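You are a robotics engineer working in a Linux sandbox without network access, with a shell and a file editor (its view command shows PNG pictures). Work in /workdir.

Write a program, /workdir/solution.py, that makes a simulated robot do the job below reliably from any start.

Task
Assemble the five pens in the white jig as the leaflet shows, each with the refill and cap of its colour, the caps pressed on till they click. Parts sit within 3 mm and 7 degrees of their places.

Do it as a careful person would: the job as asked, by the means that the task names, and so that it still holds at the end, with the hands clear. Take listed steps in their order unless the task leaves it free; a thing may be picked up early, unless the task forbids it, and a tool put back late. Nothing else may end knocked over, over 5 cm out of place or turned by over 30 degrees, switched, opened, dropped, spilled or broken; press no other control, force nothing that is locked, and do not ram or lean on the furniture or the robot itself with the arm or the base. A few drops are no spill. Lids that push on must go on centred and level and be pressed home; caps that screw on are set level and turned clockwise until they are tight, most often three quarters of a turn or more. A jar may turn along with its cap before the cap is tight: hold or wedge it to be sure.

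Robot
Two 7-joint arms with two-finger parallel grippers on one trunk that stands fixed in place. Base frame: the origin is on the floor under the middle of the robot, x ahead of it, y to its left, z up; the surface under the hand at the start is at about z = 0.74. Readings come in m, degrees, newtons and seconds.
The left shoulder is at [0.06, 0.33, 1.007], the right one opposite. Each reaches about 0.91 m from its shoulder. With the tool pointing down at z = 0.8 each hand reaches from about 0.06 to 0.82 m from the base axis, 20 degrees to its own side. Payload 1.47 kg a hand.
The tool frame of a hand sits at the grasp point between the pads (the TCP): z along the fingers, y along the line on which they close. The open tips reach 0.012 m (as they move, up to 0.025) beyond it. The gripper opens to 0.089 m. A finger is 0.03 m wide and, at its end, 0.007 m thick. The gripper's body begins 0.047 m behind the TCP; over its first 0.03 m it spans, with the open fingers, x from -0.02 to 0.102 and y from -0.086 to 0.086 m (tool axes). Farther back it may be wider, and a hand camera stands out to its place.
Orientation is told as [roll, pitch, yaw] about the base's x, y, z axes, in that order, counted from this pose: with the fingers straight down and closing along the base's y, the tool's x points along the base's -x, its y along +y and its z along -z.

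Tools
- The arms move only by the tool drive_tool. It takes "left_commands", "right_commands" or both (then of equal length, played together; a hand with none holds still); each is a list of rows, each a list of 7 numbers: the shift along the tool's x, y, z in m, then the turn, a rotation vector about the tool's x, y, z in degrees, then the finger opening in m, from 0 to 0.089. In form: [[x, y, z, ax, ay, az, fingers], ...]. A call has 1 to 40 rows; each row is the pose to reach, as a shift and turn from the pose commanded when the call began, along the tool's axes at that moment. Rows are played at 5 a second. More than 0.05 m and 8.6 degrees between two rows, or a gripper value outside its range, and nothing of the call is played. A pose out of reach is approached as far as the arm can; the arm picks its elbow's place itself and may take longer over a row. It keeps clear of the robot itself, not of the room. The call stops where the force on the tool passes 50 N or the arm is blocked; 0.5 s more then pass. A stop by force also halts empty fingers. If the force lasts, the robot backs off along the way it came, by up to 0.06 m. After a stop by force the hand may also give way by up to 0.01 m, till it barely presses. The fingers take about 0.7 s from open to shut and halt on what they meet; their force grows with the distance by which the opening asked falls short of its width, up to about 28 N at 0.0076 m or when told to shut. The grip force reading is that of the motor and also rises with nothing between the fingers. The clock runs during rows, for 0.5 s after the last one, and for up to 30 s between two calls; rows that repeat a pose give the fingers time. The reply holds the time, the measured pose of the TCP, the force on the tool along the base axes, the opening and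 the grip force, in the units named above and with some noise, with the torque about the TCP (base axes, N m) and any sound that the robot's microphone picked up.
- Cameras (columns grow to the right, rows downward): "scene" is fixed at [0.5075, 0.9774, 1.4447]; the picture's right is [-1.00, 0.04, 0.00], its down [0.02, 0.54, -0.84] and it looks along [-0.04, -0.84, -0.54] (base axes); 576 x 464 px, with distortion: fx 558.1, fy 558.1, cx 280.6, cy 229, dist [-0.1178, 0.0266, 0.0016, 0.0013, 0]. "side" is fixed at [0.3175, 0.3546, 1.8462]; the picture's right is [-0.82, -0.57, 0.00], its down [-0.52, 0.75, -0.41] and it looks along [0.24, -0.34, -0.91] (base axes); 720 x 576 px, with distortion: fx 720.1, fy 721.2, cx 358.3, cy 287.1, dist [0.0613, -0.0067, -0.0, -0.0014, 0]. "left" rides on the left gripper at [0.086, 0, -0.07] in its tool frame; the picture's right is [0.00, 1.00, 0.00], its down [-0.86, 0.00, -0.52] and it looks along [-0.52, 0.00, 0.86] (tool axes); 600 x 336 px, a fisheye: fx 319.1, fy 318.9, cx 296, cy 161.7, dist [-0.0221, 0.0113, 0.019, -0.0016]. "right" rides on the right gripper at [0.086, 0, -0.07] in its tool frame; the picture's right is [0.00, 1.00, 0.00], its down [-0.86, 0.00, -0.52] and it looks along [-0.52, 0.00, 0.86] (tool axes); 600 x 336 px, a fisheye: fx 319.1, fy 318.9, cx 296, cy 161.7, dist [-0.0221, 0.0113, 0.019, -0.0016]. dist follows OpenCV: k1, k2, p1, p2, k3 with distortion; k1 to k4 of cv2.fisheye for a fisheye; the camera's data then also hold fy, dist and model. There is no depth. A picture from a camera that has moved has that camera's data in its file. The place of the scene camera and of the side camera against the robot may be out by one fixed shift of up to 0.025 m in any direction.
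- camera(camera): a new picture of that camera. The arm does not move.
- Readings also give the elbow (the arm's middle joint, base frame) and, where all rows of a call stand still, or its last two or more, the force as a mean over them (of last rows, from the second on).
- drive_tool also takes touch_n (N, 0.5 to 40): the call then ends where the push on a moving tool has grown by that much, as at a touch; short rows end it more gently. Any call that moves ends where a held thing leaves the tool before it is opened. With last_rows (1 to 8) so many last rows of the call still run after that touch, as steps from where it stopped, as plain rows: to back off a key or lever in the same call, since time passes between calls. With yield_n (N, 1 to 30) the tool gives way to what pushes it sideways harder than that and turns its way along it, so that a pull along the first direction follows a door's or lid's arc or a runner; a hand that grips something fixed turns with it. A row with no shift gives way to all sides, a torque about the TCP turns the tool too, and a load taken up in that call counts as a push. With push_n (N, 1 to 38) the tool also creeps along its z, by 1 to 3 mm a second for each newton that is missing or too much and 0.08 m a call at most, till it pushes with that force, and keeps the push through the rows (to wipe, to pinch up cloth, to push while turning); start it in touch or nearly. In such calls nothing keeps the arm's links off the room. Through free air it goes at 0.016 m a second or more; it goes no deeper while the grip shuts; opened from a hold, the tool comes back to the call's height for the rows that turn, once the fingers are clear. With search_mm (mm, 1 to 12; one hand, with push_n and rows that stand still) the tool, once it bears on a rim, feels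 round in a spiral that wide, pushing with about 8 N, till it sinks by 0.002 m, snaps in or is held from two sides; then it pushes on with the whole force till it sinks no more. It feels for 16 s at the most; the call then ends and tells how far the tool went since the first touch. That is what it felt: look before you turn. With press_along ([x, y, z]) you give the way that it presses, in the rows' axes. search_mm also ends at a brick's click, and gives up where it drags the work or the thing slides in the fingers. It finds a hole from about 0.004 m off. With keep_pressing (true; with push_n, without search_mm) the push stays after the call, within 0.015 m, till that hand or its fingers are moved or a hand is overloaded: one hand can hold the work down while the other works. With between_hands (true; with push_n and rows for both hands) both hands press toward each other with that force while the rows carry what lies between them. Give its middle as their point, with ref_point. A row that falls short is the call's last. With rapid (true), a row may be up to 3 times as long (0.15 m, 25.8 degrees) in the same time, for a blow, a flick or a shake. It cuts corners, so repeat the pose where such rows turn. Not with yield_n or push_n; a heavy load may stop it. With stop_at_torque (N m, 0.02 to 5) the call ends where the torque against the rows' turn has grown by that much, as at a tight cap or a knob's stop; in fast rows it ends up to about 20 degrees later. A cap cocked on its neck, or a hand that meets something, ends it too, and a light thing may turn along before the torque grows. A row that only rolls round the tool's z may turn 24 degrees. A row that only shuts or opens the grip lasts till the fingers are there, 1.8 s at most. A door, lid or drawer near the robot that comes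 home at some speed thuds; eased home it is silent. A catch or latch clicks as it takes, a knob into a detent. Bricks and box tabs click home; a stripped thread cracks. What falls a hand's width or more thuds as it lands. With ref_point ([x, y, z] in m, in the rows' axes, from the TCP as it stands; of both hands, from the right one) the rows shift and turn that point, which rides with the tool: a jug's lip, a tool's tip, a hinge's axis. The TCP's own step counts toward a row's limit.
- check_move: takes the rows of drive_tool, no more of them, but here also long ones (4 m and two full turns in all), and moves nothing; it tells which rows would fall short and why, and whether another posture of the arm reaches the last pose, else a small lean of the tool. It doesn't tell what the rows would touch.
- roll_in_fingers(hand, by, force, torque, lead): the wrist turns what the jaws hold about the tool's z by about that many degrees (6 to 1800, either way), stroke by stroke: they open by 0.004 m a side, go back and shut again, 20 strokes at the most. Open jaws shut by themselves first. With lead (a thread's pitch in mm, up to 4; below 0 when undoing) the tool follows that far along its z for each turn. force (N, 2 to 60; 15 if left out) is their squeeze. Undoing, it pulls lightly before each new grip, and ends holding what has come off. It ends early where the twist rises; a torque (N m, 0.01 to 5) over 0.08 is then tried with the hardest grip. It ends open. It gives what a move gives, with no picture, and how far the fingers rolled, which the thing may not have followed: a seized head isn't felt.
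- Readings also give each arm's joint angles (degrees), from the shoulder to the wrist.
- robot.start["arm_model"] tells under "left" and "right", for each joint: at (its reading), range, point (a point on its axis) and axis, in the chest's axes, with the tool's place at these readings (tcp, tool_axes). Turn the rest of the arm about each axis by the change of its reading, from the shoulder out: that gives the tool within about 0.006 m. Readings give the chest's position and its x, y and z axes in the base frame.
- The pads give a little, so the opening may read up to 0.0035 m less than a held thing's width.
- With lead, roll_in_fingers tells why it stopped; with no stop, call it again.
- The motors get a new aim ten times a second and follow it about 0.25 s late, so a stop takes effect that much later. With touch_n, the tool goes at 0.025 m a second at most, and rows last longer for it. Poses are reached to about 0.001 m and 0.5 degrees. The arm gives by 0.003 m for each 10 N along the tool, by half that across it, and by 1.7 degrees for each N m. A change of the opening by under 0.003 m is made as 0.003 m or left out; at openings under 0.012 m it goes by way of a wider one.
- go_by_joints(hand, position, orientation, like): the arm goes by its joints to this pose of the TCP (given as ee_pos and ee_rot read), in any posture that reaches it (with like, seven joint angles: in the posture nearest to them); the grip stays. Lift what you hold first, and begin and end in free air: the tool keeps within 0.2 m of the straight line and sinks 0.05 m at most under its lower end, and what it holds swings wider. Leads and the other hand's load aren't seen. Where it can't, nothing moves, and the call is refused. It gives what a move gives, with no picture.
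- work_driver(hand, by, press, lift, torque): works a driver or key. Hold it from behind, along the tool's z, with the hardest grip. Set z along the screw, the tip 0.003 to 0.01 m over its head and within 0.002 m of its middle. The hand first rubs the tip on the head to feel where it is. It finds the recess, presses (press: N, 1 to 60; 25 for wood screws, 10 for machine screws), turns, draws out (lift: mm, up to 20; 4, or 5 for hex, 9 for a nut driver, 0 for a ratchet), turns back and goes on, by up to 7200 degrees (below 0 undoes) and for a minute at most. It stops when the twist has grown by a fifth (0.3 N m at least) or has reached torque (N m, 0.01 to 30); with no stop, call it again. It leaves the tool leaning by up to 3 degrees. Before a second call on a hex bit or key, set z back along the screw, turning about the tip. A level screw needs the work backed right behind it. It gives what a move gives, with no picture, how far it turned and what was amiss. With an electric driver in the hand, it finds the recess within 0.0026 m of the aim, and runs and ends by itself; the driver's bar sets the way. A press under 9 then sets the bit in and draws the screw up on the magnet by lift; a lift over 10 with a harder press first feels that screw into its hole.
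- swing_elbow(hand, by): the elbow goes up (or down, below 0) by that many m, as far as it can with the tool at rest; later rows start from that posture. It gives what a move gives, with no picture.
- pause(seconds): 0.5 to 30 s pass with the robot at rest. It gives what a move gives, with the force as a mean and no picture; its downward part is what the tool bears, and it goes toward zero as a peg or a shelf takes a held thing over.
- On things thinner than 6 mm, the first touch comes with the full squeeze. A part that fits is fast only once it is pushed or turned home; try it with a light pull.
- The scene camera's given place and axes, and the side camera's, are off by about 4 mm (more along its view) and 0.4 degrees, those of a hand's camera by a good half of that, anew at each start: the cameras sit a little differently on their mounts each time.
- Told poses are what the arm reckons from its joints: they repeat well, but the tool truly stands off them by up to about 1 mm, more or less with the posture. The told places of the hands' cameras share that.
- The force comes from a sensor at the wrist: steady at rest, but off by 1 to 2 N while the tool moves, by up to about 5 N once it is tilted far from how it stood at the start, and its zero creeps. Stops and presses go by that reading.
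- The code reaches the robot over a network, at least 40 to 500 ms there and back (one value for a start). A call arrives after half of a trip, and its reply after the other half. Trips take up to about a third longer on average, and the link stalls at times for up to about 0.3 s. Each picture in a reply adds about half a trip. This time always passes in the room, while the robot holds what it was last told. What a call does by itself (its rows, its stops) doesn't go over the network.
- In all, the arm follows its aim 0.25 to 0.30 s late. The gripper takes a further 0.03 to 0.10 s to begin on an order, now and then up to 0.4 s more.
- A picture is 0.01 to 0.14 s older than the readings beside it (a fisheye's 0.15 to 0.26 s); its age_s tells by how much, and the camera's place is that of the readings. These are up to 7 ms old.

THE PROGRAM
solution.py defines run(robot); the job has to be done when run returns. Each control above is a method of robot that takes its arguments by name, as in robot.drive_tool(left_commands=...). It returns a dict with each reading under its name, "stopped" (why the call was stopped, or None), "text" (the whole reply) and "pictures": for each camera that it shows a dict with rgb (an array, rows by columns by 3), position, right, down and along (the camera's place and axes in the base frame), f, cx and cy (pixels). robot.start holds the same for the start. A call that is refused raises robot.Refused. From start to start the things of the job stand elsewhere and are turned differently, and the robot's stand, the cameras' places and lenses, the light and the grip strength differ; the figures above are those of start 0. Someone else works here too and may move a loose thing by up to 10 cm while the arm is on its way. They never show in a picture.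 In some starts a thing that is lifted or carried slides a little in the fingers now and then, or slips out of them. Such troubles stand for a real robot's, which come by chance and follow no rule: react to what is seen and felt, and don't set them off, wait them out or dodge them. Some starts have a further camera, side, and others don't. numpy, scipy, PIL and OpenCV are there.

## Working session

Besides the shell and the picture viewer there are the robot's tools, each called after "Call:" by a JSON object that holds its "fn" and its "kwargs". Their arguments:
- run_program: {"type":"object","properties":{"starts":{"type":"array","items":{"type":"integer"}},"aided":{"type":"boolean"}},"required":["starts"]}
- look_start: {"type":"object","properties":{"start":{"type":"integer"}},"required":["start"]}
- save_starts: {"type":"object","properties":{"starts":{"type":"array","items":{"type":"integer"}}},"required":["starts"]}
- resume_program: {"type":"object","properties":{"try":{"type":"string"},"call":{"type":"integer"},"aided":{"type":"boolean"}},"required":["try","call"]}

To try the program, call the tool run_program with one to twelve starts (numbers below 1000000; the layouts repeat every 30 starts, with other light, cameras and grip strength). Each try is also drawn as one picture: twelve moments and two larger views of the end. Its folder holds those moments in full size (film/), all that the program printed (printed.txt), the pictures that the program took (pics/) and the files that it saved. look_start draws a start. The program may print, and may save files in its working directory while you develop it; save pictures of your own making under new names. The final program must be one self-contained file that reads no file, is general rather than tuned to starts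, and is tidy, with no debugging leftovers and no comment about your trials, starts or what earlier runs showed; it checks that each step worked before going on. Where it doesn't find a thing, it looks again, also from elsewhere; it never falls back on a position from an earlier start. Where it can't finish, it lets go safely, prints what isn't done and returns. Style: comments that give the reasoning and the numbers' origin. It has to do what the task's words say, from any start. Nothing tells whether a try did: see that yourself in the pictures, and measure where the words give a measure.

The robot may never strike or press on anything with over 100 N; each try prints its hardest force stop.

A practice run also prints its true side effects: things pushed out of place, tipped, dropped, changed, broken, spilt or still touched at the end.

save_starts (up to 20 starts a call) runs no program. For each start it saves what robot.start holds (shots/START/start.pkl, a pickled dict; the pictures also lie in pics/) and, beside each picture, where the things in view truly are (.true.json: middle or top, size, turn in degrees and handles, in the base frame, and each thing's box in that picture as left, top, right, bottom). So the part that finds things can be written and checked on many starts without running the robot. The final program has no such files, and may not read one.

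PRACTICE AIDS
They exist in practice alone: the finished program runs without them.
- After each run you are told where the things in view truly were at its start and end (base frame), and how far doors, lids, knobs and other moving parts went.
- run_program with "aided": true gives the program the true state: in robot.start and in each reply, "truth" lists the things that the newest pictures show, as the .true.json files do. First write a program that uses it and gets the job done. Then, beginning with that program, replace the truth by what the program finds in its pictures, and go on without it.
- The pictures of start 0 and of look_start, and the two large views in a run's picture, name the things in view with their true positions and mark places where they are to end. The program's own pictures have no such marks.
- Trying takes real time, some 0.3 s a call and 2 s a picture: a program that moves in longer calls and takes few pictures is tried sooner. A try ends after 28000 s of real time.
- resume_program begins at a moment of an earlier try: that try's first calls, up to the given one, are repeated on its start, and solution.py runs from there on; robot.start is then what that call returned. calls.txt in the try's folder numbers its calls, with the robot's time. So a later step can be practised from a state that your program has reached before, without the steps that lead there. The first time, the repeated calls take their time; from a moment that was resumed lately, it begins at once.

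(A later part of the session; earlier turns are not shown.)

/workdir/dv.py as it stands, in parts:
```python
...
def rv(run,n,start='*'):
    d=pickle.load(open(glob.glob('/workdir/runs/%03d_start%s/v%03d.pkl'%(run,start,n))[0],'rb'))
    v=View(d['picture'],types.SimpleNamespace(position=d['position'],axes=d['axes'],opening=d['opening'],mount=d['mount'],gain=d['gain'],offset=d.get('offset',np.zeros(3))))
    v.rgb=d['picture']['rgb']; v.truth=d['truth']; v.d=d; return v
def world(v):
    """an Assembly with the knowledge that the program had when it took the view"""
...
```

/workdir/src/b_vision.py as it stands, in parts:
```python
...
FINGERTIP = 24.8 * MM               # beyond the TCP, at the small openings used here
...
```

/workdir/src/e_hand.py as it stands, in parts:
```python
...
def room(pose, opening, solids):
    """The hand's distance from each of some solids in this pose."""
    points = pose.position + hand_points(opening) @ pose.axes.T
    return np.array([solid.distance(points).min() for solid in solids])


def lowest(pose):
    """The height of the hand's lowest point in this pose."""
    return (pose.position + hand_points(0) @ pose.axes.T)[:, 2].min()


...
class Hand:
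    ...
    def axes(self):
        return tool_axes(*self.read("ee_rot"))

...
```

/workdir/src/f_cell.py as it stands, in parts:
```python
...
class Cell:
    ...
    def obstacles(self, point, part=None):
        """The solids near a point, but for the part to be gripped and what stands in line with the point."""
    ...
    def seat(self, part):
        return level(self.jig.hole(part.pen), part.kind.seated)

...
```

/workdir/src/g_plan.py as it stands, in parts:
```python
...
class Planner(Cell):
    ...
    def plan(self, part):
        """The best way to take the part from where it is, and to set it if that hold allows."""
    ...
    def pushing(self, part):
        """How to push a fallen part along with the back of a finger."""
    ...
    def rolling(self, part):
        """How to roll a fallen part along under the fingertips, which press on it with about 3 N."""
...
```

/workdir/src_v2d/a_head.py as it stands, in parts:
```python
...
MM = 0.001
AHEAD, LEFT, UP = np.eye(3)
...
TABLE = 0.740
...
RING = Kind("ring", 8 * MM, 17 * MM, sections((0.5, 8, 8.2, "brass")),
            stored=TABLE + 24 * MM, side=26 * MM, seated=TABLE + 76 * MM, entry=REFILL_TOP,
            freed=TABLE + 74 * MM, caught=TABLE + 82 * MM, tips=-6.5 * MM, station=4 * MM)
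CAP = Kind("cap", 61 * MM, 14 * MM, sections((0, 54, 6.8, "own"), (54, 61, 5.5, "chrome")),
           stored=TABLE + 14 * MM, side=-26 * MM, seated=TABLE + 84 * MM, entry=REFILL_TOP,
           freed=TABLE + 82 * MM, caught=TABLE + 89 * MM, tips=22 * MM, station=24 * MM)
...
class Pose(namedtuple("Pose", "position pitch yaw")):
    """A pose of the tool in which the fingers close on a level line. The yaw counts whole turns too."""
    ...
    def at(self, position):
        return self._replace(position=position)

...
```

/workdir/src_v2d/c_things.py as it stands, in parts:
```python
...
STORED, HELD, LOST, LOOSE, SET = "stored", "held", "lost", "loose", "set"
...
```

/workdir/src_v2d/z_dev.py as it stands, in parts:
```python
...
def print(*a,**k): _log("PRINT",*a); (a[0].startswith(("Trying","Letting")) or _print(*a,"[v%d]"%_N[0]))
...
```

```bash
cd /workdir && sed -n 1150,1235p runs/030_start88/log.txt | cut -c1-260
```

```text
1588.4    look 201 right [ 0.6871 -0.1086  0.9254] [0.0, -7.6, -25.4]
1588.4    locate the cap of pen 4 0.72 dfoot [-0.1 -0.   0. ] dtop [-0.3 -0.  -0. ] tilt 0.1 
1588.4 set_held -> None  (0.7s)
1588.4 install the cap of pen 4 -> True  (1.2s)
1589.9      . dr 3 {} [0.6868, -0.1078, 0.935] [0.0, -7.6, -25.4] F [0.2, 0.4, -2.3] op 0.0241 J [  19   37    4   72   -8   66 -130]  
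1595.1      . dr 23 {} [0.668, -0.0013, 0.9401] [0.3, 0.0, -172.4] F [0.1, 0.4, -1.9] op 0.0888 J [ 34  55 -14  40  11  86  17]  
1595.1    look 202 right [ 0.668  -0.0013  0.9401] [0.3, 0.0, -172.4]
1595.1    locate the cap of pen 1 0.89 dfoot [0.2 0.2 0. ] dtop [ 0.4  0.4 -0. ] tilt 0.3 true-est [ 1.4 -1.1  0.5] tilt 0 yaw -99.0
1597.7      . dr 9 {} [0.6679, -0.0001, 0.9399] [-0.1, 0.0, -128.7] F [-0.1, 0.3, -2.0] op 0.0888 J [ 31  54  -7  40   6  86 -25]  
1597.7    look 203 right [ 0.6679 -0.0001  0.9399] [-0.1, 0.0, -128.7]
1597.7    locate the cap of pen 1 0.82 dfoot [0.1 0.2 0. ] dtop [ 0.3  0.4 -0. ] tilt 0.2 true-est [ 1.5 -1.1  0.5] tilt 0 yaw -99.0
1597.7 sight_cap the cap of pen 1 -> None CLIP -9.3 off [0.2 0.3]true-est [ 1.5 -1.1  0.5] tilt 0 yaw -99.0 (0.5s)
1597.7 plan the cap of pen 1 -> (6.224, right, Hold(foot [ 7.7  0.  48.8] lean 12.0 side 0.0 st 37), 0.01, -15, -5.749)  (0.3s)
1599.7      . dr 19 {} [0.6703, 0.0012, 0.9379] [0.3, -2.0, -107.4] F [-0.2, 0.4, -2.0] op 0.0237 J [ 30  65  -4  21   2  96 -44]  
1600.9      . dr 15 {} [0.6697, 0.001, 0.9371] [0.3, -2.3, -100.1] F [-0.2, 0.1, -2.0] op 0.0237 J [ 30  66  -4  18   1  97 -52]  
1601.8      . dr 14 {} [0.6695, 0.0011, 0.9369] [0.2, -2.7, -96.3] F [-0.1, 0.1, -1.8] op 0.0237 J [ 30  66  -3  20   1  96 -55]  
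1601.8 TROUBLE the right hand did not reach [0.686 0.012 0.927]: None
1601.8 time_s: 1601.8
left_ee_pos: [0.36, 0.4, 1.0604]
left_ee_rot: [0.1, 0.1, -12.0]
left_contact_force: [-0.3, 0.7, -0.7]
left_moment: [-0.09, -0.05, 0.01]
left_opening: 0.0
left_gripper_force: 21.1
left_joint angles: [-22.5, -33.8, 7.0, 131.8, 3.8, 81.8, 150.8]
left_elbow: [-0.0481, 0.278, 1.279]
right_ee_pos: [0.6695, 0.0011, 0.9369]
right_ee_rot: [0.2, -2.7, -96.3]
right_contact_force: [-0.1, 0.1, -1.8]
right_moment: [-0.03, 0.05, 0.04]
right_opening: 0.0237
right_gripper_force: 0.0
right_joint angles: [29.9, 65.5, -3.4, 20.0, 0.8, 95.9, -55.1]
right_elbow: [0.3111, -0.1889, 1.081]
right hand out of reach, approached as far as the arm can: row 1 (row 1: the arm is stretched; short by 0.002 m and 3.0 degrees)
right joints allow a turn about the tool's z of: [230.0, -120.0]
chest position: [0.0001, -0.0, 1.0069]
chest axes: [[1.0, 0.0, 0.0], [0.0, 1.0, 0.0], [0.0, 0.0, 1.0]]
1601.8 PRINT Trying again: the right hand did not reach [0.686 0.012 0.927]: None.
1605.5      . dr 15 {} [0.6671, -0.0009, 0.9391] [0.2, 0.0, 179.6] F [-0.2, 0.4, -2.2] op 0.0888 J [32 54 -8 41  6 85 27]  
1605.5    look 204 right [ 0.6671 -0.0009  0.9391] [0.2, 0.0, 179.6]
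1605.5    locate the cap of pen 1 0.86 dfoot [0.3 0.2 0. ] dtop [ 0.6  0.4 -0. ] tilt 0.3 true-est [ 1.2 -1.1  0.5] tilt 0 yaw -99.0
1608.1      . dr 9 {} [0.6675, 0.0002, 0.9403] [-0.2, 0.1, -136.4] F [0.0, 0.1, -2.1] op 0.0888 J [ 29  54  -1  41   1  85 -15]  
1608.1    look 205 right [0.6675 0.0002 0.9403] [-0.2, 0.1, -136.4]
1608.1    locate the cap of pen 1 0.77 dfoot [0.3 0.2 0. ] dtop [ 0.6  0.4 -0. ] tilt 0.3 true-est [ 1.2 -1.1  0.5] tilt 0 yaw -99.0
1608.1 sight_cap the cap of pen 1 -> None CLIP -8.4 off [0.5 0.3]true-est [ 1.2 -1.1  0.5] tilt 0 yaw -99.0 (0.5s)
1608.1 plan the cap of pen 1 -> (8.079, right, Hold(foot [ 7.7  0.  48.8] lean 12.0 side 0.0 st 37), 0.01, 5, 13.43)  (0.3s)
1610.0      . dr 22 {} [0.669, 0.0009, 0.9386] [0.2, -1.9, -114.1] F [-0.1, 0.5, -2.2] op 0.0237 J [ 29  64   0  22  -2  95 -37]  
1610.8      . dr 18 {} [0.6685, 0.0011, 0.938] [0.0, -2.1, -110.2] F [0.1, 0.6, -1.4] op 0.0237 J [ 29  64   0  23  -1  95 -41]  
1611.8      . dr 18 {} [0.6675, 0.0005, 0.9371] [0.2, -3.0, -102.9] F [-0.2, 0.5, -2.2] op 0.0237 J [ 29  64   0  22  -2  95 -48]  
1611.8 TROUBLE the right hand did not reach [0.686 0.011 0.927]: None
1611.8 time_s: 1611.8
left_ee_pos: [0.36, 0.4001, 1.0604]
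left_ee_rot: [0.1, 0.1, -12.0]
left_contact_force: [-0.4, 0.6, -0.5]
left_moment: [-0.08, -0.05, 0.0]
left_opening: 0.0
left_gripper_force: 21.4
left_joint angles: [-22.5, -33.8, 7.0, 131.8, 3.8, 81.8, 150.8]
left_elbow: [-0.0481, 0.278, 1.279]
right_ee_pos: [0.6675, 0.0005, 0.9371]
right_ee_rot: [0.2, -3.0, -102.9]
right_contact_force: [-0.2, 0.5, -2.2]
right_moment: [-0.1, 0.05, 0.02]
right_opening: 0.0237
right_gripper_force: 0.1
right_joint angles: [29.4, 64.1, -0.1, 22.5, -2.2, 95.3, -47.9]
right_elbow: [0.3101, -0.189, 1.088]
right hand out of reach, approached as far as the arm can: row 2 (row 2: the arm is stretched; short by 0.003 m and 7.0 degrees)
right joints allow a turn about the tool's z of: [230.0, -130.0]
chest position: [0.0001, -0.0, 1.0069]
chest axes: [[1.0, 0.0, 0.0], [0.0, 1.0, 0.0], [0.0, 0.0, 1.0]]
1611.8 PRINT Trying again: the right hand did not reach [0.686 0.011 0.927]: None.
1615.2      . dr 14 {} [0.6675, -0.001, 0.9393] [-0.1, -0.3, -178.5] F [0.1, 0.2, -1.9] op 0.0888 J [31 54 -8 41  7 86 25]  
1615.2    look 206 right [ 0.6675 -0.001   0.9393] [-0.1, -0.3, -178.5]
1615.2    locate the cap of pen 1 0.89 dfoot [0.3 0.2 0. ] dtop [ 0.5  0.5 -0. ] tilt 0.3 true-est [ 1.3 -1.2  0.5] tilt 0 yaw -99.0
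1617.9      . dr 9 {} [0.6681, -0.0004, 0.9403] [0.0, 0.0, -134.5] F [-0.3, 0.5, -1.9] op 0.0888 J [ 29  54  -2  40   1  86 -18]  
1617.9    look 207 right [ 0.6681 -0.0004  0.9403] [0.0, 0.0, -134.5]
1617.9    locate the cap of pen 1 0.80 dfoot [0.3 0.2 0. ] dtop [ 0.5  0.5 -0. ] tilt 0.3 true-est [ 1.3 -1.2  0.5] tilt 0 yaw -99.0
1617.9 sight_cap the cap of pen 1 -> None CLIP -7.8 off [0.4 0.4]true-est [ 1.3 -1.2  0.5] tilt 0 yaw -99.0 (0.5s)
1617.9 plan the cap of pen 1 -> (7.901, right, Hold(foot [10.2  0.  49.1] lean 16.0 side 0.0 st 37), 0.01, -20, -12.15)  (0.3s)
1619.8      . dr 19 {} [0.6683, 0.0005, 0.9385] [-0.1, -1.8, -120.1] F [0.1, 0.5, -2.2] op 0.0244 J [ 29  62  -1  26   0  94 -31]  
1620.5      . dr 16 {} [0.6674, 0.0006, 0.9386] [0.2, -2.3, -116.4] F [-0.4, 0.3, -2.2] op 0.0244 J [ 29  64  -1  22  -1  95 -35]  
1621.3      . dr 15 {} [0.6665, -0.0003, 0.9369] [0.2, -2.9, -112.9] F [-0.1, 0.4, -2.0] op 0.0244 J [ 29  63  -1  24  -1  95 -38]  
1621.3 TROUBLE the right hand did not reach [0.685 0.013 0.928]: None
1621.3 time_s: 1621.3
```

```bash
cd /workdir && grep -n "plan the ring\|pushing\|rolling\|seek\|FORCED" runs/030_start95/log.txt | cut -c1-220 | head -40; cat tmp/rk.py; cat dv.py; cat raw.py
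```

```text
93: 123.9 FORCED DROP the barrel of pen 4 15 20
123: 182.9 seek the barrel of pen 4 -> True the barrel of pen 4[loose mid [ 0.6983 -0.0596  0.747 ] ax [-1.    0.09 -0.  ]]true-est [-0.3  0.6 -0. ] tilt 90 yaw -95.0 (25.0s)
350: 458.8 FORCED DROP the refill of pen 2 7 18
380: 524.2 seek the refill of pen 2 -> True the refill of pen 2[loose mid [0.3774 0.0941 0.7427] ax [-0.99 -0.11  0.  ]]true-est [-0.4 -0.1  0.3] tilt 90 yaw -84.0 (16.6s)
413: 586.2 plan the ring of pen 1 -> (2.722, right, Hold(foot [ 0.   0.  18.3] lean -0.0 side 0.0 st 4), 0.01, -35, -40)  (0.3s)
443: 615.7 plan the ring of pen 2 -> (4.353, right, Hold(foot [ 0.   0.  18.3] lean -0.0 side 0.0 st 4), 0.01, -35, -55)  (0.4s)
473: 645.2 plan the ring of pen 3 -> (4.241, right, Hold(foot [ 0.   0.  18.3] lean -0.0 side 0.0 st 4), 0.01, -35, -50)  (0.3s)
487: 663.4 FORCED DROP the ring of pen 3 1 18
514: 707.8 seek the ring of pen 3 -> True the ring of pen 3[loose mid [ 0.5559 -0.1452  0.744 ] ax [-0.  0.  1.]]true-est [0.1 0.2 0. ] tilt 0 yaw -97.0 (6.9s)
515: 707.8 plan the ring of pen 3 -> (inf, None, None, None, None, None)  (18.4s)
516: 707.8 pushing the ring of pen 3 -> None  (3.1s)
517: 707.8 rolling the ring of pen 3 -> None  (0.4s)
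544: 779.2 seek the ring of pen 3 -> True the ring of pen 3[loose mid [ 0.5559 -0.1451  0.744 ] ax [-0. -0.  1.]]true-est [0.1 0.1 0. ] tilt 0 yaw -97.0 (12.2s)
545: 779.2 plan the ring of pen 3 -> (inf, None, None, None, None, None)  (22.5s)
546: 779.2 rolling the ring of pen 3 -> None  (0.4s)
547: 779.2 pushing the ring of pen 3 -> None  (5.0s)
776:1286.0 seek the ring of pen 3 -> True the ring of pen 3[loose mid [ 0.5559 -0.145   0.744 ] ax [-0.  0.  1.]]true-est [ 0.1 -0.   0. ] tilt 0 yaw -97.0 (74.1s)
777:1286.0 plan the ring of pen 3 -> (inf, None, None, None, None, None)  (19.1s)
778:1286.0 pushing the ring of pen 3 -> None  (3.9s)
779:1286.0 rolling the ring of pen 3 -> None  (0.4s)
808:1364.5 seek the ring of pen 3 -> True the ring of pen 3[loose mid [ 0.5562 -0.145   0.744 ] ax [-0.  0.  1.]]true-est [-0.2  0.   0. ] tilt 0 yaw -97.0 (8.7s)
809:1364.5 plan the ring of pen 3 -> (inf, None, None, None, None, None)  (18.7s)
810:1364.5 rolling the ring of pen 3 -> None  (0.4s)
811:1364.5 pushing the ring of pen 3 -> None  (2.8s)
1041:1850.0 seek the ring of pen 3 -> True the ring of pen 3[loose mid [ 0.556 -0.145  0.744] ax [-0. -0.  1.]]true-est [0. 0. 0.] tilt 0 yaw -97.0 (67.0s)
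1042:1850.0 plan the ring of pen 3 -> (inf, None, None, None, None, None)  (18.4s)
1043:1850.0 pushing the ring of pen 3 -> None  (4.0s)
1044:1850.0 rolling the ring of pen 3 -> None  (0.4s)
1073:1931.0 seek the ring of pen 3 -> True the ring of pen 3[loose mid [ 0.556  -0.1449  0.744 ] ax [-0. -0.  1.]]true-est [ 0.  -0.1  0. ] tilt 0 yaw -97.0 (11.4s)
1074:1931.0 plan the ring of pen 3 -> (inf, None, None, None, None, None)  (18.5s)
1075:1931.0 rolling the ring of pen 3 -> None  (0.4s)
1076:1931.0 pushing the ring of pen 3 -> None  (4.1s)
1314:2453.5 seek the ring of pen 3 -> True the ring of pen 3[loose mid [ 0.5561 -0.1451  0.744 ] ax [-0.  0.  1.]]true-est [-0.1  0.1  0. ] tilt 0 yaw -97.0 (86.2s)
1315:2453.5 plan the ring of pen 3 -> (inf, None, None, None, None, None)  (22.0s)
1316:2453.5 pushing the ring of pen 3 -> None  (3.5s)
1317:2453.5 rolling the ring of pen 3 -> None  (0.5s)
1344:2527.9 seek the ring of pen 3 -> True the ring of pen 3[loose mid [ 0.5558 -0.1451  0.744 ] ax [0. 0. 1.]]true-est [0.2 0.1 0. ] tilt 0 yaw -97.0 (10.0s)
1345:2527.9 plan the ring of pen 3 -> (inf, None, None, None, None, None)  (21.9s)
1346:2527.9 rolling the ring of pen 3 -> None  (0.5s)
1347:2527.9 pushing the ring of pen 3 -> None  (5.4s)
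import sys; sys.path.insert(0,'/workdir')
from dv import *
import re
def after(c,p,r):
    f=p.foot; p.foot=f+(r[2].position-r[1].position)*(0.95 if r[3]<0 else 0.5); k=c.plan(p).cost; p.foot=f; return k
def cases(run):
    for d in sorted(glob.glob('/workdir/runs/%03d_start*'%run)):
        st=d.split('start')[1]; n=0; seen=[]; L=open(d+'/log.txt').read().split('\n')
        for i,l in enumerate(L):
            m=re.search(r'look (\d+)',l)
            if m: n=int(m[1])
            m=re.search(r'seek the (\w+) of pen (\d) -> True .*\[loose mid \[(.*?)\] ax \[(.*?)\]',l)
            if m:
                mid=np.array(m[3].split(),float)
                if any(np.linalg.norm(mid-x)<0.02 for x in seen): continue
                seen.append(mid); c=world(rv(run,n,st)); p=[p for p in c.parts if p.kind.name==m[1] and p.pen==int(m[2])-1][0]
                p.axis=unit(np.array(m[4].split(),float)); p.foot=mid-p.axis*p.kind.length/2; p.state=LOOSE; p.misses=1
                if run==20: c.leaflet={"13":.206,"11":.082,"7":.136}.get(st,.2)
                m=re.search(r'plan .* -> \(([\w.]+)',L[i+1])
                yield st,n,c,p,float(m[1]) if m and run>20 else None
if __name__=='__main__':
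 for run in map(int,sys.argv[1:]):
  for st,n,c,p,cost in cases(run):
    if cost is None: cost=c.plan(p).cost
    if cost<60: continue
    s='%d:%s:%d %s %s ax%s cost %.0f'%(run,st,n,p.kind.name,np.round((p.middle-level(c.jig.middle,TABLE))*1000).astype(int),p.axis.round(1),cost)
    for f in (c.pushing,c.rolling):
        t=time.time(); r=f(p); s+='\n    '+f.__name__+' '+(str((r[0].name[0],np.round((r[1].position-p.middle)*1000).astype(int),round(r[1].yaw),np.round((r[2].position-r[1].position)*1000).astype(int))) if r else 'none')+' (%.0fs)'%(time.time()-t)
        if r: s+=' then cost %.0f'%after(c,p,r)
    print(s.replace('array',''),flush=True)
# dev helpers: load the sources, make views from pickles, draw overlays
import glob,pickle,sys,os,types,time
_src=''.join(open(f).read() for f in sorted(glob.glob('/workdir/src/[a-y]_*.py')))
exec(compile(_src,'core','exec'))
np.set_printoptions(suppress=True,linewidth=200)
def overlay(v,outlines,things=(),sc=3,box=None,mask=True):
    im=(255*(v.rgb[...,::-1]/255.)**0.75).astype(np.uint8); im=cv2.resize(im,None,fx=sc,fy=sc,interpolation=cv2.INTER_CUBIC)
    if mask:
        for c in cv2.findContours(1-v.free,cv2.RETR_LIST,cv2.CHAIN_APPROX_SIMPLE)[0]: cv2.polylines(im,[(c*sc+sc//2).astype(np.int32)],True,(255,255,0),1)
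    if outlines:
        e=Edges(outlines,things)
        if len(e.pixels):
            o,w=e.measure(2.0)
            for p,a,b in zip(e.pixels,o,w):
                cv2.circle(im,tuple(np.round(((p+0.5)*sc-0.5)*8).astype(int)),8,(0,255,0) if abs(a)<1.2 and b>0.3 else (255,0,255),-1,cv2.LINE_AA,3)
    if box: im=im[max(box[1],0)*sc:box[3]*sc,max(box[0],0)*sc:box[2]*sc]
    return im.copy()
def sheet(ims,out='/workdir/tmp/a.png',W=1900):
    w=max(i.shape[1] for i in ims); h=max(i.shape[0] for i in ims)
    nc=max(1,min(len(ims),W//w)); nr=-(-len(ims)//nc); S=np.zeros((nr*h,nc*w,3),np.uint8)
    for k,i in enumerate(ims): S[k//nc*h:k//nc*h+i.shape[0],k%nc*w:k%nc*w+i.shape[1]]=i
    cv2.imwrite(out,S)
KN={k.name:k for k in KINDS}
def rv(run,n,start='*'):
    d=pickle.load(open(glob.glob('/workdir/runs/%03d_start%s/v%03d.pkl'%(run,start,n))[0],'rb'))
    v=View(d['picture'],types.SimpleNamespace(position=d['position'],axes=d['axes'],opening=d['opening'],mount=d['mount'],gain=d['gain'],offset=d.get('offset',np.zeros(3))))
    v.rgb=d['picture']['rgb']; v.truth=d['truth']; v.d=d; return v
def world(v):
    """an Assembly with the knowledge that the program had when it took the view"""
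    c=Assembly(types.SimpleNamespace(start={})); d=v.d; c.jig=d['jig'] and Jig(*d['jig'])
    c.leaflet=d.get('leaflet') or 0.15
    for r,(found,pose) in zip(c.racks.values(),d['racks']):
        if found: r.put(*pose)
    for p,x in zip(c.parts,d['parts']):
        p.state,p.pen,p.foot,p.axis,tint,p.misses=x; p.tint=DARK if tint is not None and np.allclose(tint,DARK) else tint
    for h in c.hands: h.parked=h.name!=d['hand']
    return c
# raw.py run:start scale box n n n
from dv import *
run,st=sys.argv[1].split(':'); sc=float(sys.argv[2]); box=tuple(map(int,sys.argv[3].split(','))) if ',' in sys.argv[3] else (0,0,600,336)
ims=[]
for a in sys.argv[4:]:
    s,n=a.split(':') if ':' in a else (st,a)
    v=rv(int(run),int(n),s); im=(255*(v.rgb[box[1]:box[3],box[0]:box[2],::-1]/255.)**0.75).astype(np.uint8)
    im=cv2.resize(im,None,fx=sc,fy=sc,interpolation=cv2.INTER_CUBIC); cv2.putText(im,a,(5,20),0,0.7,(0,255,255),2); ims.append(im)
sheet(ims)
```

```bash
cd /workdir && cat src/c_things.py
```

```text
# ---------------------------------------------------------------- the things
STORED, HELD, LOST, LOOSE, SET = "stored", "held", "lost", "loose", "set"
UPRIGHT = np.cos(np.radians(12))    # twice the most that a part can lean in a hole
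ANY_SLOT = (0, -1, 1)               # a rack that is taken to stand one slot off still fits with four parts in five


class Part:
    """A barrel, refill, ring or cap, on an axis that points from its foot to its top."""

    def __init__(self, kind, rack, slot):
        self.kind, self.rack, self.slot = kind, rack, slot
        self.state = STORED
        self.foot, self.axis = np.zeros(3), UP
        self.tint = BRASS if kind is RING else None     # the others' colours have to be read
        self.pen = slot             # the jig's hole that it belongs to; the rings are all alike
        self.clip = None            # the heading of a cap's clip, once it is on its pen
        self.misses, self.vain = 0, []      # tries that failed, and where it seemed to lie then

    def __str__(self):
        return f"the {self.kind.name} of pen {self.pen + 1}"

    def at(self, length):
        return self.foot + np.multiply.outer(length, self.axis)

    @property
    def top(self):
        return self.at(self.kind.length)

    @property
    def middle(self):
        return self.at(self.kind.length / 2)

    @property
    def upright(self):
        return self.axis[2] > UPRIGHT

    @property
    def bulge(self):
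        """How far the part reaches above and below its axis."""
        return self.kind.width / 2 * np.linalg.norm(self.axis[:2])

    def placed(self, foot, axis=UP):
        """A copy at another place."""
        other = copy.copy(self)
        other.foot, other.axis = foot, axis
        return other

    def solids(self):
        return {(self.kind.name, self.slot, index): Cylinder(self.foot, self.axis, *section[:3])
                for index, section in enumerate(self.kind.sections)}

    def facing(self, view):
        """Across the axis: the direction to the camera, the one aside of it, and the distance."""
        sight = view.eye - self.foot
        sight = sight - (sight @ self.axis) * self.axis
        return unit(sight), np.cross(self.axis, unit(sight)), np.linalg.norm(sight)

    def outlines(self, view):
        """The two sides and the end arcs of each matt section; chrome only mirrors its surroundings."""
        near, side, distance = self.facing(view)
        eye = (view.eye - self.foot) @ self.axis
        arc = np.linspace(-0.9, 0.9, 14)
        lines = []
        for index, (low, high, radius, paint) in enumerate(self.kind.sections):
            tint = {"own": self.tint, "brass": BRASS, "chrome": None}[paint]
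            if tint is None:
                continue

            def rim(lengths, angles):
                return self.at(lengths) + radius * (np.outer(np.cos(angles), near) + np.outer(np.sin(angles), side))

            # In the shade between the fingers the colour fades, and only a dark shape is left.
            shade = tint + 0.25 * DARK
            edge = np.arccos(min(radius / distance, 0.95))
            lengths = np.linspace(low + MM, high - MM, max(int((high - low) / (2 * MM)), 6))
            pieces = [(rim(lengths, sign * edge), shade) for sign in (-1, 1)]
            for end, beyond in ((low, eye < low), (high, eye > high)):
                joined = [other for other in self.kind.sections if other.paint != paint and end in other[:2]]
                if self.kind is REFILL and not joined:      # it ends in a ball
                    out = unit(np.cross(self.top - view.eye, side))
                    out *= np.sign(out @ self.axis)
                    ball = np.outer(np.cos(arc * 1.5), out) + np.outer(np.sin(arc * 1.5), side)
                    pieces.append((self.at(end) + radius * ball, shade))
                elif joined and paint == "brass" and self.tint is not None:     # against the barrel's colour
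                    pieces.append((rim(end, arc * edge), unit(BRASS - self.tint)))
                elif beyond and not joined:                 # the end face shows, so its far side is the edge
                    pieces.append((rim(end, np.pi + arc * (np.pi - edge)), shade))
                else:
                    pieces.append((rim(end, arc * edge), shade))
            key = (self.kind.name, self.slot, index)
            lines += [Outline(view, points, self.at((low + high) / 2), way, key) for points, way in pieces]
        return lines

    def locate(self, views, modes, things, least=SEEN):
        """Fit the part to some pictures and return the share of its outline that shows.

        modes are the ways in which it may be off: pairs of likely shifts of its foot and its top.
        It keeps its place if less than the least share shows.
        """
        modes = np.array(modes)

        def bent(values):
            foot_shift, top_shift = np.tensordot(values, modes, 1)
            return self.placed(self.foot + foot_shift, unit(self.top + top_shift - self.foot - foot_shift))

        def trace(values):
            other = bent(values)
            return [line for view in views for line in other.outlines(view)], [*things, other]

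        values, support = fit(trace, np.ones(len(modes)))
        if support > least:
            found = bent(values)
            self.foot, self.axis = found.foot, found.axis
        return support

    def swaying(self, foot, top, along=0.0):
        """The modes of a part whose ends may be off to the side, and that may be off along its axis."""
        modes = [pair for way in across(self.axis) for pair in ((foot * way, 0 * way), (0 * way, top * way))]
        return modes + [(along * self.axis, along * self.axis)] * (along > 0)

    def sliding(self, spread):
        """The modes of a part that may be off on a level surface: shifted, and turned if it lies."""
        swing = spread * across(self.axis)[0]
        return shifting(spread) + [(-swing, swing)] * (not self.upright)

    def face(self, view, things):
        """The visible pixels along the coloured side that faces the camera."""
        low, high, radius, _ = self.kind.sections[0]
        points = self.at(np.linspace(low + 3 * MM, high - 3 * MM, 40)) + radius * self.facing(view)[0]
        return view.project(points[view.sees(points, [thing for thing in things if thing is not self])])

    def find_clip(self, view):
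        """The heading of a standing cap's clip if it faces the camera within 25 degrees, else None.

        It shows as a grey stripe, 17 degrees wide and 9 mm from the axis, on the cap's colour.
        """
        angles = heading(view.eye - self.foot) + np.arange(-45, 46)
        points = self.at(np.linspace(26, 46, 20) * MM)[:, None] + [9 * MM * turn(angle)[:, 0] for angle in angles]
        white = view.colours(view.project(points)).min(axis=2).mean(axis=0)
        stripe = white[15:-15] - np.maximum(white[:-30], white[30:])
        # A bare cap is darkest in its middle, so any stripe well above the grain is the clip.
        if stripe.max() < 8:
            return None
        return np.average(angles[15:-15], weights=np.maximum(stripe - stripe.max() / 2, 0))


def shifting(spread):
    """The modes of a part that may be so much aside as a whole."""
    return [(spread * way, spread * way) for way in (AHEAD, LEFT)]


def dark_spot(view, middle, radius):
    angles = np.linspace(0, 2 * np.pi, 24, endpoint=False)
    circle = np.stack([np.cos(angles), np.sin(angles), 0 * angles], axis=1)
    return Outline(view, middle + radius * circle, middle, DARK, None)


class Jig:
    """The white block: five holes in a row along its own y, each with a colour dot in front."""

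    def __init__(self, x, y, yaw):
        self.middle, self.yaw = np.array([x, y, JIG_TOP]), yaw

    def at(self, x, y, height=JIG_TOP):
        return level(self.middle + turn(self.yaw) @ [x, y, 0], height)

    def hole(self, pen):
        return self.at(0, (2 - pen) * PITCH)

    def dot(self, pen):
        return self.at(-DOT_OFFSET, (2 - pen) * PITCH)

    def spots(self):
        return np.array([place(pen) for place in (self.hole, self.dot) for pen in range(PENS)])

    def moved(self, x, y, yaw):
        return Jig(self.middle[0] + x, self.middle[1] + y, self.yaw + yaw)

    def solids(self):
        return {"jig": Block(self.at(-6 * MM, 0), self.yaw, (60 * MM, 210 * MM)),
                "tabs": Block(self.at(-6 * MM, 0, TABLE + 5 * MM), self.yaw, (24 * MM, 254 * MM))}

    def behind(self, points):
        """How far these lie behind the row of holes."""
        return (points - self.middle) @ turn(self.yaw)[:, 0]

    def find_leaflet(self, view):
        """How far behind the holes the leaflet begins: there its shadow gives way to white paper."""
        points, colours, seen = view.plan(TABLE, self.at(0.17, 0), 0.1, 2 * MM)
        grey = cv2.blur(colours.mean(axis=2), (3, 1))
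        edge = (grey[3:] > 1.12 * grey[:-3]) & seen[3:] & seen[:-3]
        return np.sort([*self.behind(points[:-3][edge]), *[0.25] * 20])[19]     # 20 cells are more than grain

    def outlines(self, view, filled=()):
        return ([dark_spot(view, self.dot(pen), DOT_RADIUS) for pen in range(PENS)]
                + [dark_spot(view, self.hole(pen), HOLE_RADIUS) for pen in range(PENS) if pen not in filled])

    @staticmethod
    def find(view):
        """Look for the pattern of ten dark spots anywhere on the table."""
        points, colours, seen = view.plan(JIG_TOP, (0.6, 0.0), 0.4, 2 * MM)
        grey = cv2.GaussianBlur(colours.min(axis=2), (0, 0), 1.0)
        ground = cv2.morphologyEx(grey, cv2.MORPH_CLOSE, cv2.getStructuringElement(cv2.MORPH_ELLIPSE, (11, 11)))
        spotted = np.minimum(1 - grey / (ground + 1), 0.3) * seen
        spots = Jig(0, 0, 0).spots()[:, :2]
        for guess in sweep(points, spotted, spots, spots + [0, PITCH / 2], np.arange(-30, 31, 3), 3):
            jig = Jig(*guess)
            values, support = fit(lambda values: (jig.moved(*values).outlines(view), ()), [2 * MM, 2 * MM, 2])
            jig = jig.moved(*values)
            # With a spot out of sight, the pattern could sit one hole off.
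            ends = [Edges(jig.outlines(view)[pen::PENS]).support() for pen in (0, PENS - 1)]
            if min(support, *ends) > SEEN and view.shows(view.project(jig.spots())).all():
                return jig
        return None


class Rack:
    """A dark block with two rows of five parts, in holes or on pegs. Its own x runs along the rows."""

    def __init__(self, kinds, top):
        self.kinds, self.name = kinds, f"the rack of the {kinds[0].name}s"
        self.middle, self.yaw, self.found = np.array([0.0, 0.0, top]), 0.0, False
        self.parts = [Part(kind, self, slot) for kind in kinds for slot in range(PENS)]

    @property
    def stored(self):
        return [part for part in self.parts if part.state == STORED]

    @property
    def pose(self):
        return np.array([*self.middle[:2], self.yaw])

    def home(self, part):
        """Where the foot of this part stands in the rack."""
        return level(self.middle + turn(self.yaw) @ [(part.slot - 2) * PITCH, part.kind.side, 0], part.kind.stored)

    def put(self, x, y, yaw):
        self.middle, self.yaw, self.found = np.array([x, y, self.middle[2]]), yaw, True
        for part in self.stored:
            part.foot, part.axis = self.home(part), UP
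        return self

    def placed(self, x, y, yaw):
        """A copy at another place."""
        other = copy.copy(self)
        other.parts = [copy.copy(part) for part in self.parts]
        return other.put(x, y, yaw)

    def solids(self):
        pegs = {(self.name, part.kind.name, part.slot): Cylinder(level(self.home(part), self.middle[2]), UP,
                                                                 0, 18 * MM, 4.5 * MM)
                for part in self.parts if part.kind in (RING, CAP)}
        return {self.name: Block(self.middle, self.yaw, RACK_SIZE), **pegs}

    def outlines(self, view):
        """The block's silhouette: its lower edge on the sides that face the camera, else its upper edge."""
        lines = []
        for quarter in range(4):
            out, along, _ = turn(self.yaw + 90 * quarter).T
            depth, width = RACK_SIZE[quarter % 2], RACK_SIZE[1 - quarter % 2]
            points = self.middle + out * depth / 2 + np.outer(np.linspace(-0.45, 0.45, 30), along * width)
            if (view.eye - self.middle) @ out > depth / 2:
                points[:, 2] = TABLE
            lines.append(Outline(view, points, self.middle, DARK, self.name))
        for part in self.parts:
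            if part.state == STORED and part.kind is REFILL:                # it leans, so only its lower half counts
                lines += [side._replace(points=side.points[:len(side.points) // 2]) for side in part.outlines(view)[:2]]
            elif part.state == STORED:
                lines += part.outlines(view)
            elif part.state == SET and part.kind in (BARREL, REFILL):       # these leave a hole
                lines.append(dark_spot(view, level(self.home(part), self.middle[2]), part.kind.width / 2 + 0.6 * MM))
        return lines

    def match(self, views, guess, spread, things, slots=(0,)):
        """The pose near a guess, or so many slots from it, that fits best, and the share of the outlines found."""
        def near(start):
            def trace(values):
                other = self.placed(*(start + values))
                return [line for view in views for line in other.outlines(view)], [*things, other, *other.stored]

            values, support = fit(trace, [spread, spread, 0.5 * spread / MM])
            return start + values, support

        return max((near(guess + slot * PITCH * turn(guess[2])[:, 0]) for slot in slots), key=lambda pair: pair[1])

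    def follow(self, views, things, slots=(0,)):
        """Check that the rack still stands where it was, and refine its place."""
        pose, support = self.match(views, self.pose, 2 * MM, things, slots)
        if support > SEEN:
            self.put(*pose)
        return support > SEEN

    def find(self, view, things):
        """Look for a dark rectangle of the rack's size with its parts on it, anywhere in the picture."""
        points, colours, seen = view.plan((self.middle[2] + TABLE) / 2, view.position, 0.45, 4 * MM)
        grey = colours.mean(axis=2)
        table = np.percentile(grey[seen], 70)
        dark = np.clip((0.7 - grey / table) / 0.15, -1, 1) * seen       # the racks are half as bright
        grid = np.mgrid[-0.14:0.141:0.008, -0.084:0.085:0.008].reshape(2, -1).T
        beyond = (np.abs(grid) - np.array(RACK_SIZE) / 2).max(axis=1)

        def vacant(pose):
            return all(solid.distance(level(pose, TABLE)[None]) > 0 for solid in solids_of(things).values())

        best, share = None, SEEN
        # Shadows and other dark things mislead this sweep, so many of its guesses are tried.
        guesses = sweep(points, dark, grid[beyond < 0], grid[beyond > 4 * MM], np.arange(-75, 76, 5), 12)
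        for guess in filter(vacant, guesses):
            pose, _ = self.match([view], np.array(guess), 8 * MM, things)
            pose, support = self.match([view], pose, 2 * MM, things, ANY_SLOT)
            # Any straight edge fits the block. It is the brass that tells, so most of it must be in the picture.
            tops = np.array([self.placed(*pose).home(part) + part.kind.length * UP for part in self.parts[:PENS]])
            if support > share and view.shows(view.project(tops)).mean() > 0.5 and vacant(pose):
                best, share = pose, support
            if share > 0.7:
                break
        if best is not None:
            self.put(*best)
        return best is not None
```

```bash
cd /workdir && sed -n 500,514p runs/030_start95/log.txt | grep look | cut -c1-120; n=$(sed -n 500,514p runs/030_start95/log.txt | grep -o "look [0-9]*" | tail -4 | cut -d' ' -f2 | tr '\n' ' '); python3 raw.py 30:95 1.4 - $n
```

```text
 681.4    look 90 right [ 0.5386 -0.0202  0.9796] [-0.1, 0.3, 103.1]
 688.6    look 91 right [ 0.5554 -0.1452  0.8281] [0.2, -0.1, 90.0]
 695.3    look 92 right [ 0.5557 -0.1453  0.8979] [0.0, 0.2, -179.6]
 701.3    look 93 right [ 0.5557 -0.1459  0.828 ] [0.0, -0.1, -89.4]
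 707.8    look 94 right [ 0.556  -0.1457  0.8973] [0.0, 0.1, 0.1]
```

View /workdir/tmp/a.png

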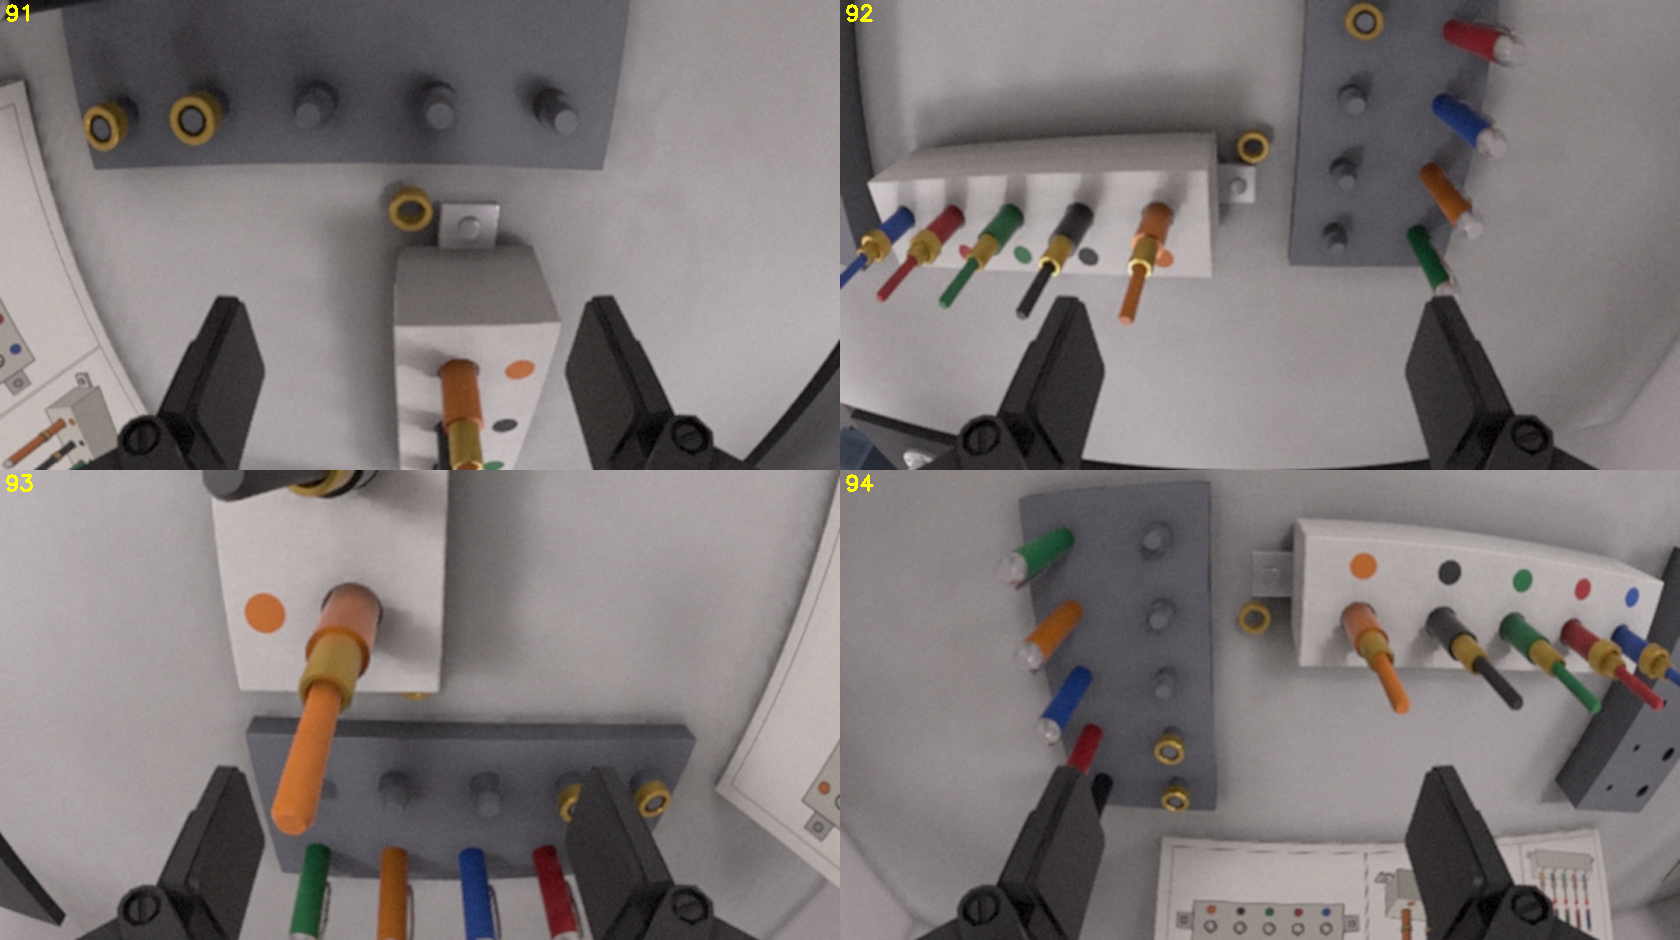

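```bash
cd /workdir && cat > tmp/t40.py <<'E'
import sys; sys.path.insert(0,'/workdir')
from dv import *
c=world(rv(30,94,'95')); p=[p for p in c.parts if p.kind is RING and p.pen==2][0]
p.axis=UP; p.foot=np.array([0.5559,-0.1452,0.74]); p.state=LOOSE; p.misses=6
print(c.leaflet,c.jig.middle,c.jig.yaw,[r.pose for r in c.racks.values()])
sol=c.obstacles(p.middle,p)
for op,nm in ((0,'shut'),(0.022,'open')):
  print(nm)
  for pitch in (-45,-30,-20,-10,0,10,20,30):
    row=[]
    for yaw in range(-180,180,15):
        best=-9
        for aside in (-12,-6,0,6,12):
            pose=Pose(np.zeros(3),pitch,yaw)
            pose=pose.at(p.top-(0 if op==0 else 0.004)*UP-pose.axes@[aside*MM,0,FINGERTIP])
            if lowest(pose)<TABLE-MM: continue
            best=max(best,room(pose.at(pose.position+(0 if op==0 else 0.003)*UP),op,sol).min()/MM)
        row.append('%3d'%best)
    print('%4d'%pitch,' '.join(row))
print('    ',' '.join('%3d'%(y%360) for y in range(-180,180,15)))
# with all other pens done
for q in c.parts:
    if q.kind in (RING,CAP) and q.pen!=2: q.state=SET; q.foot=c.seat(q); q.axis=UP
print(c.plan(p))
print(c.pushing(p)); print(c.rolling(p))
E
python3 tmp/t40.py
```

```text
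0.20168646885208436 [ 0.53805346 -0.01976373  0.79      ] -0.07896468612849504 [array([ 0.58708367, -0.2194736 , -1.15088718]), array([  0.59595121,   0.17752408, -11.23393289])]
shut
 -45   7   3   0  -3  -8  -9  -9  -9  -9  -9  -9  -8  -6  -3   2  -5  -9  -9  -7  -9  -9  -9  -9  -9
 -30   6   1   0  -4  -4  -3  -9  -9  -9  -5  -4  -4  -4  -1   3   2  -2  -4  -3  -3  -4  -3   0   0
 -20   5   0  -1  -3  -3  -1  -5  -4  -2  -1  -1  -1  -4  -3   0   1  -2  -4  -4  -4  -4  -2   5   5
 -10   0   0  -3   0   0   1  -2  -2   0   0   1   0  -1  -1   0   0  -1  -2  -1  -2   0   0   4   3
   0  -1  -2  -1  -1   1   1  -2  -1   0   0   4   0  -1  -2  -1  -1   1   1   2  -1   0   2   1   2
  10  -1  -1   0   1   2   3   0   0   0   0   4   5   3   0  -3   0   0   0   0  -1   0   0   1   0
  20  -4  -3   1   1   2   3  -1   0   1   0   5   5   5   0  -1  -3  -3  -1  -1  -1   0  -1  -1  -1
  30  -4  -1   3   2   0   0   2   1   1   1   5   6   6   1   0  -4  -4  -3  -5  -3  -2  -5  -4  -4
open
 -45  -9  -9  -9  -9  -9  -9  -9  -9  -9  -9  -9  -9  -9  -9  -9  -9  -9  -9  -9  -9  -9  -9  -9  -9
 -30  -3  -4  -6  -7  -8  -5  -9  -9  -9  -8  -7  -7  -5  -4  -3  -5  -4  -5  -3  -3  -4  -5  -4  -4
 -20  -3  -4  -5  -4  -3  -1  -5  -4  -2  -3  -3  -5  -5  -4  -5  -5  -5  -4  -4  -4  -5  -6  -5  -5
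 -10   0  -3  -4  -3  -3   0  -2  -2  -3  -3  -2  -3  -3  -3  -2  -2  -1  -2  -1  -1   0  -2  -2   0
   0  -3  -4  -4  -2  -1   1  -2  -1   0  -2  -2   0  -3  -4  -4  -2  -1   1   2  -1   0  -2  -2   0
  10  -3  -3  -2  -2  -1   0   0  -1   0  -2  -2   0   0  -3  -4  -3  -3   0   0  -2  -3  -3  -2  -3
  20  -5  -4  -5  -5  -5  -3  -1   0  -3  -6  -5  -5  -3  -4  -5  -4  -3  -1  -1  -1   0  -3  -3  -5
  30  -5  -4  -3  -5  -4  -1   1   0  -2  -5  -4  -4  -3  -4  -6  -7  -8  -5  -5  -3  -5  -8  -7  -7
     180 195 210 225 240 255 270 285 300 315 330 345   0  15  30  45  60  75  90 105 120 135 150 165
Plan(cost=inf, hand=None, hold=None, gap=None, take=None, put=None)
None
None
```

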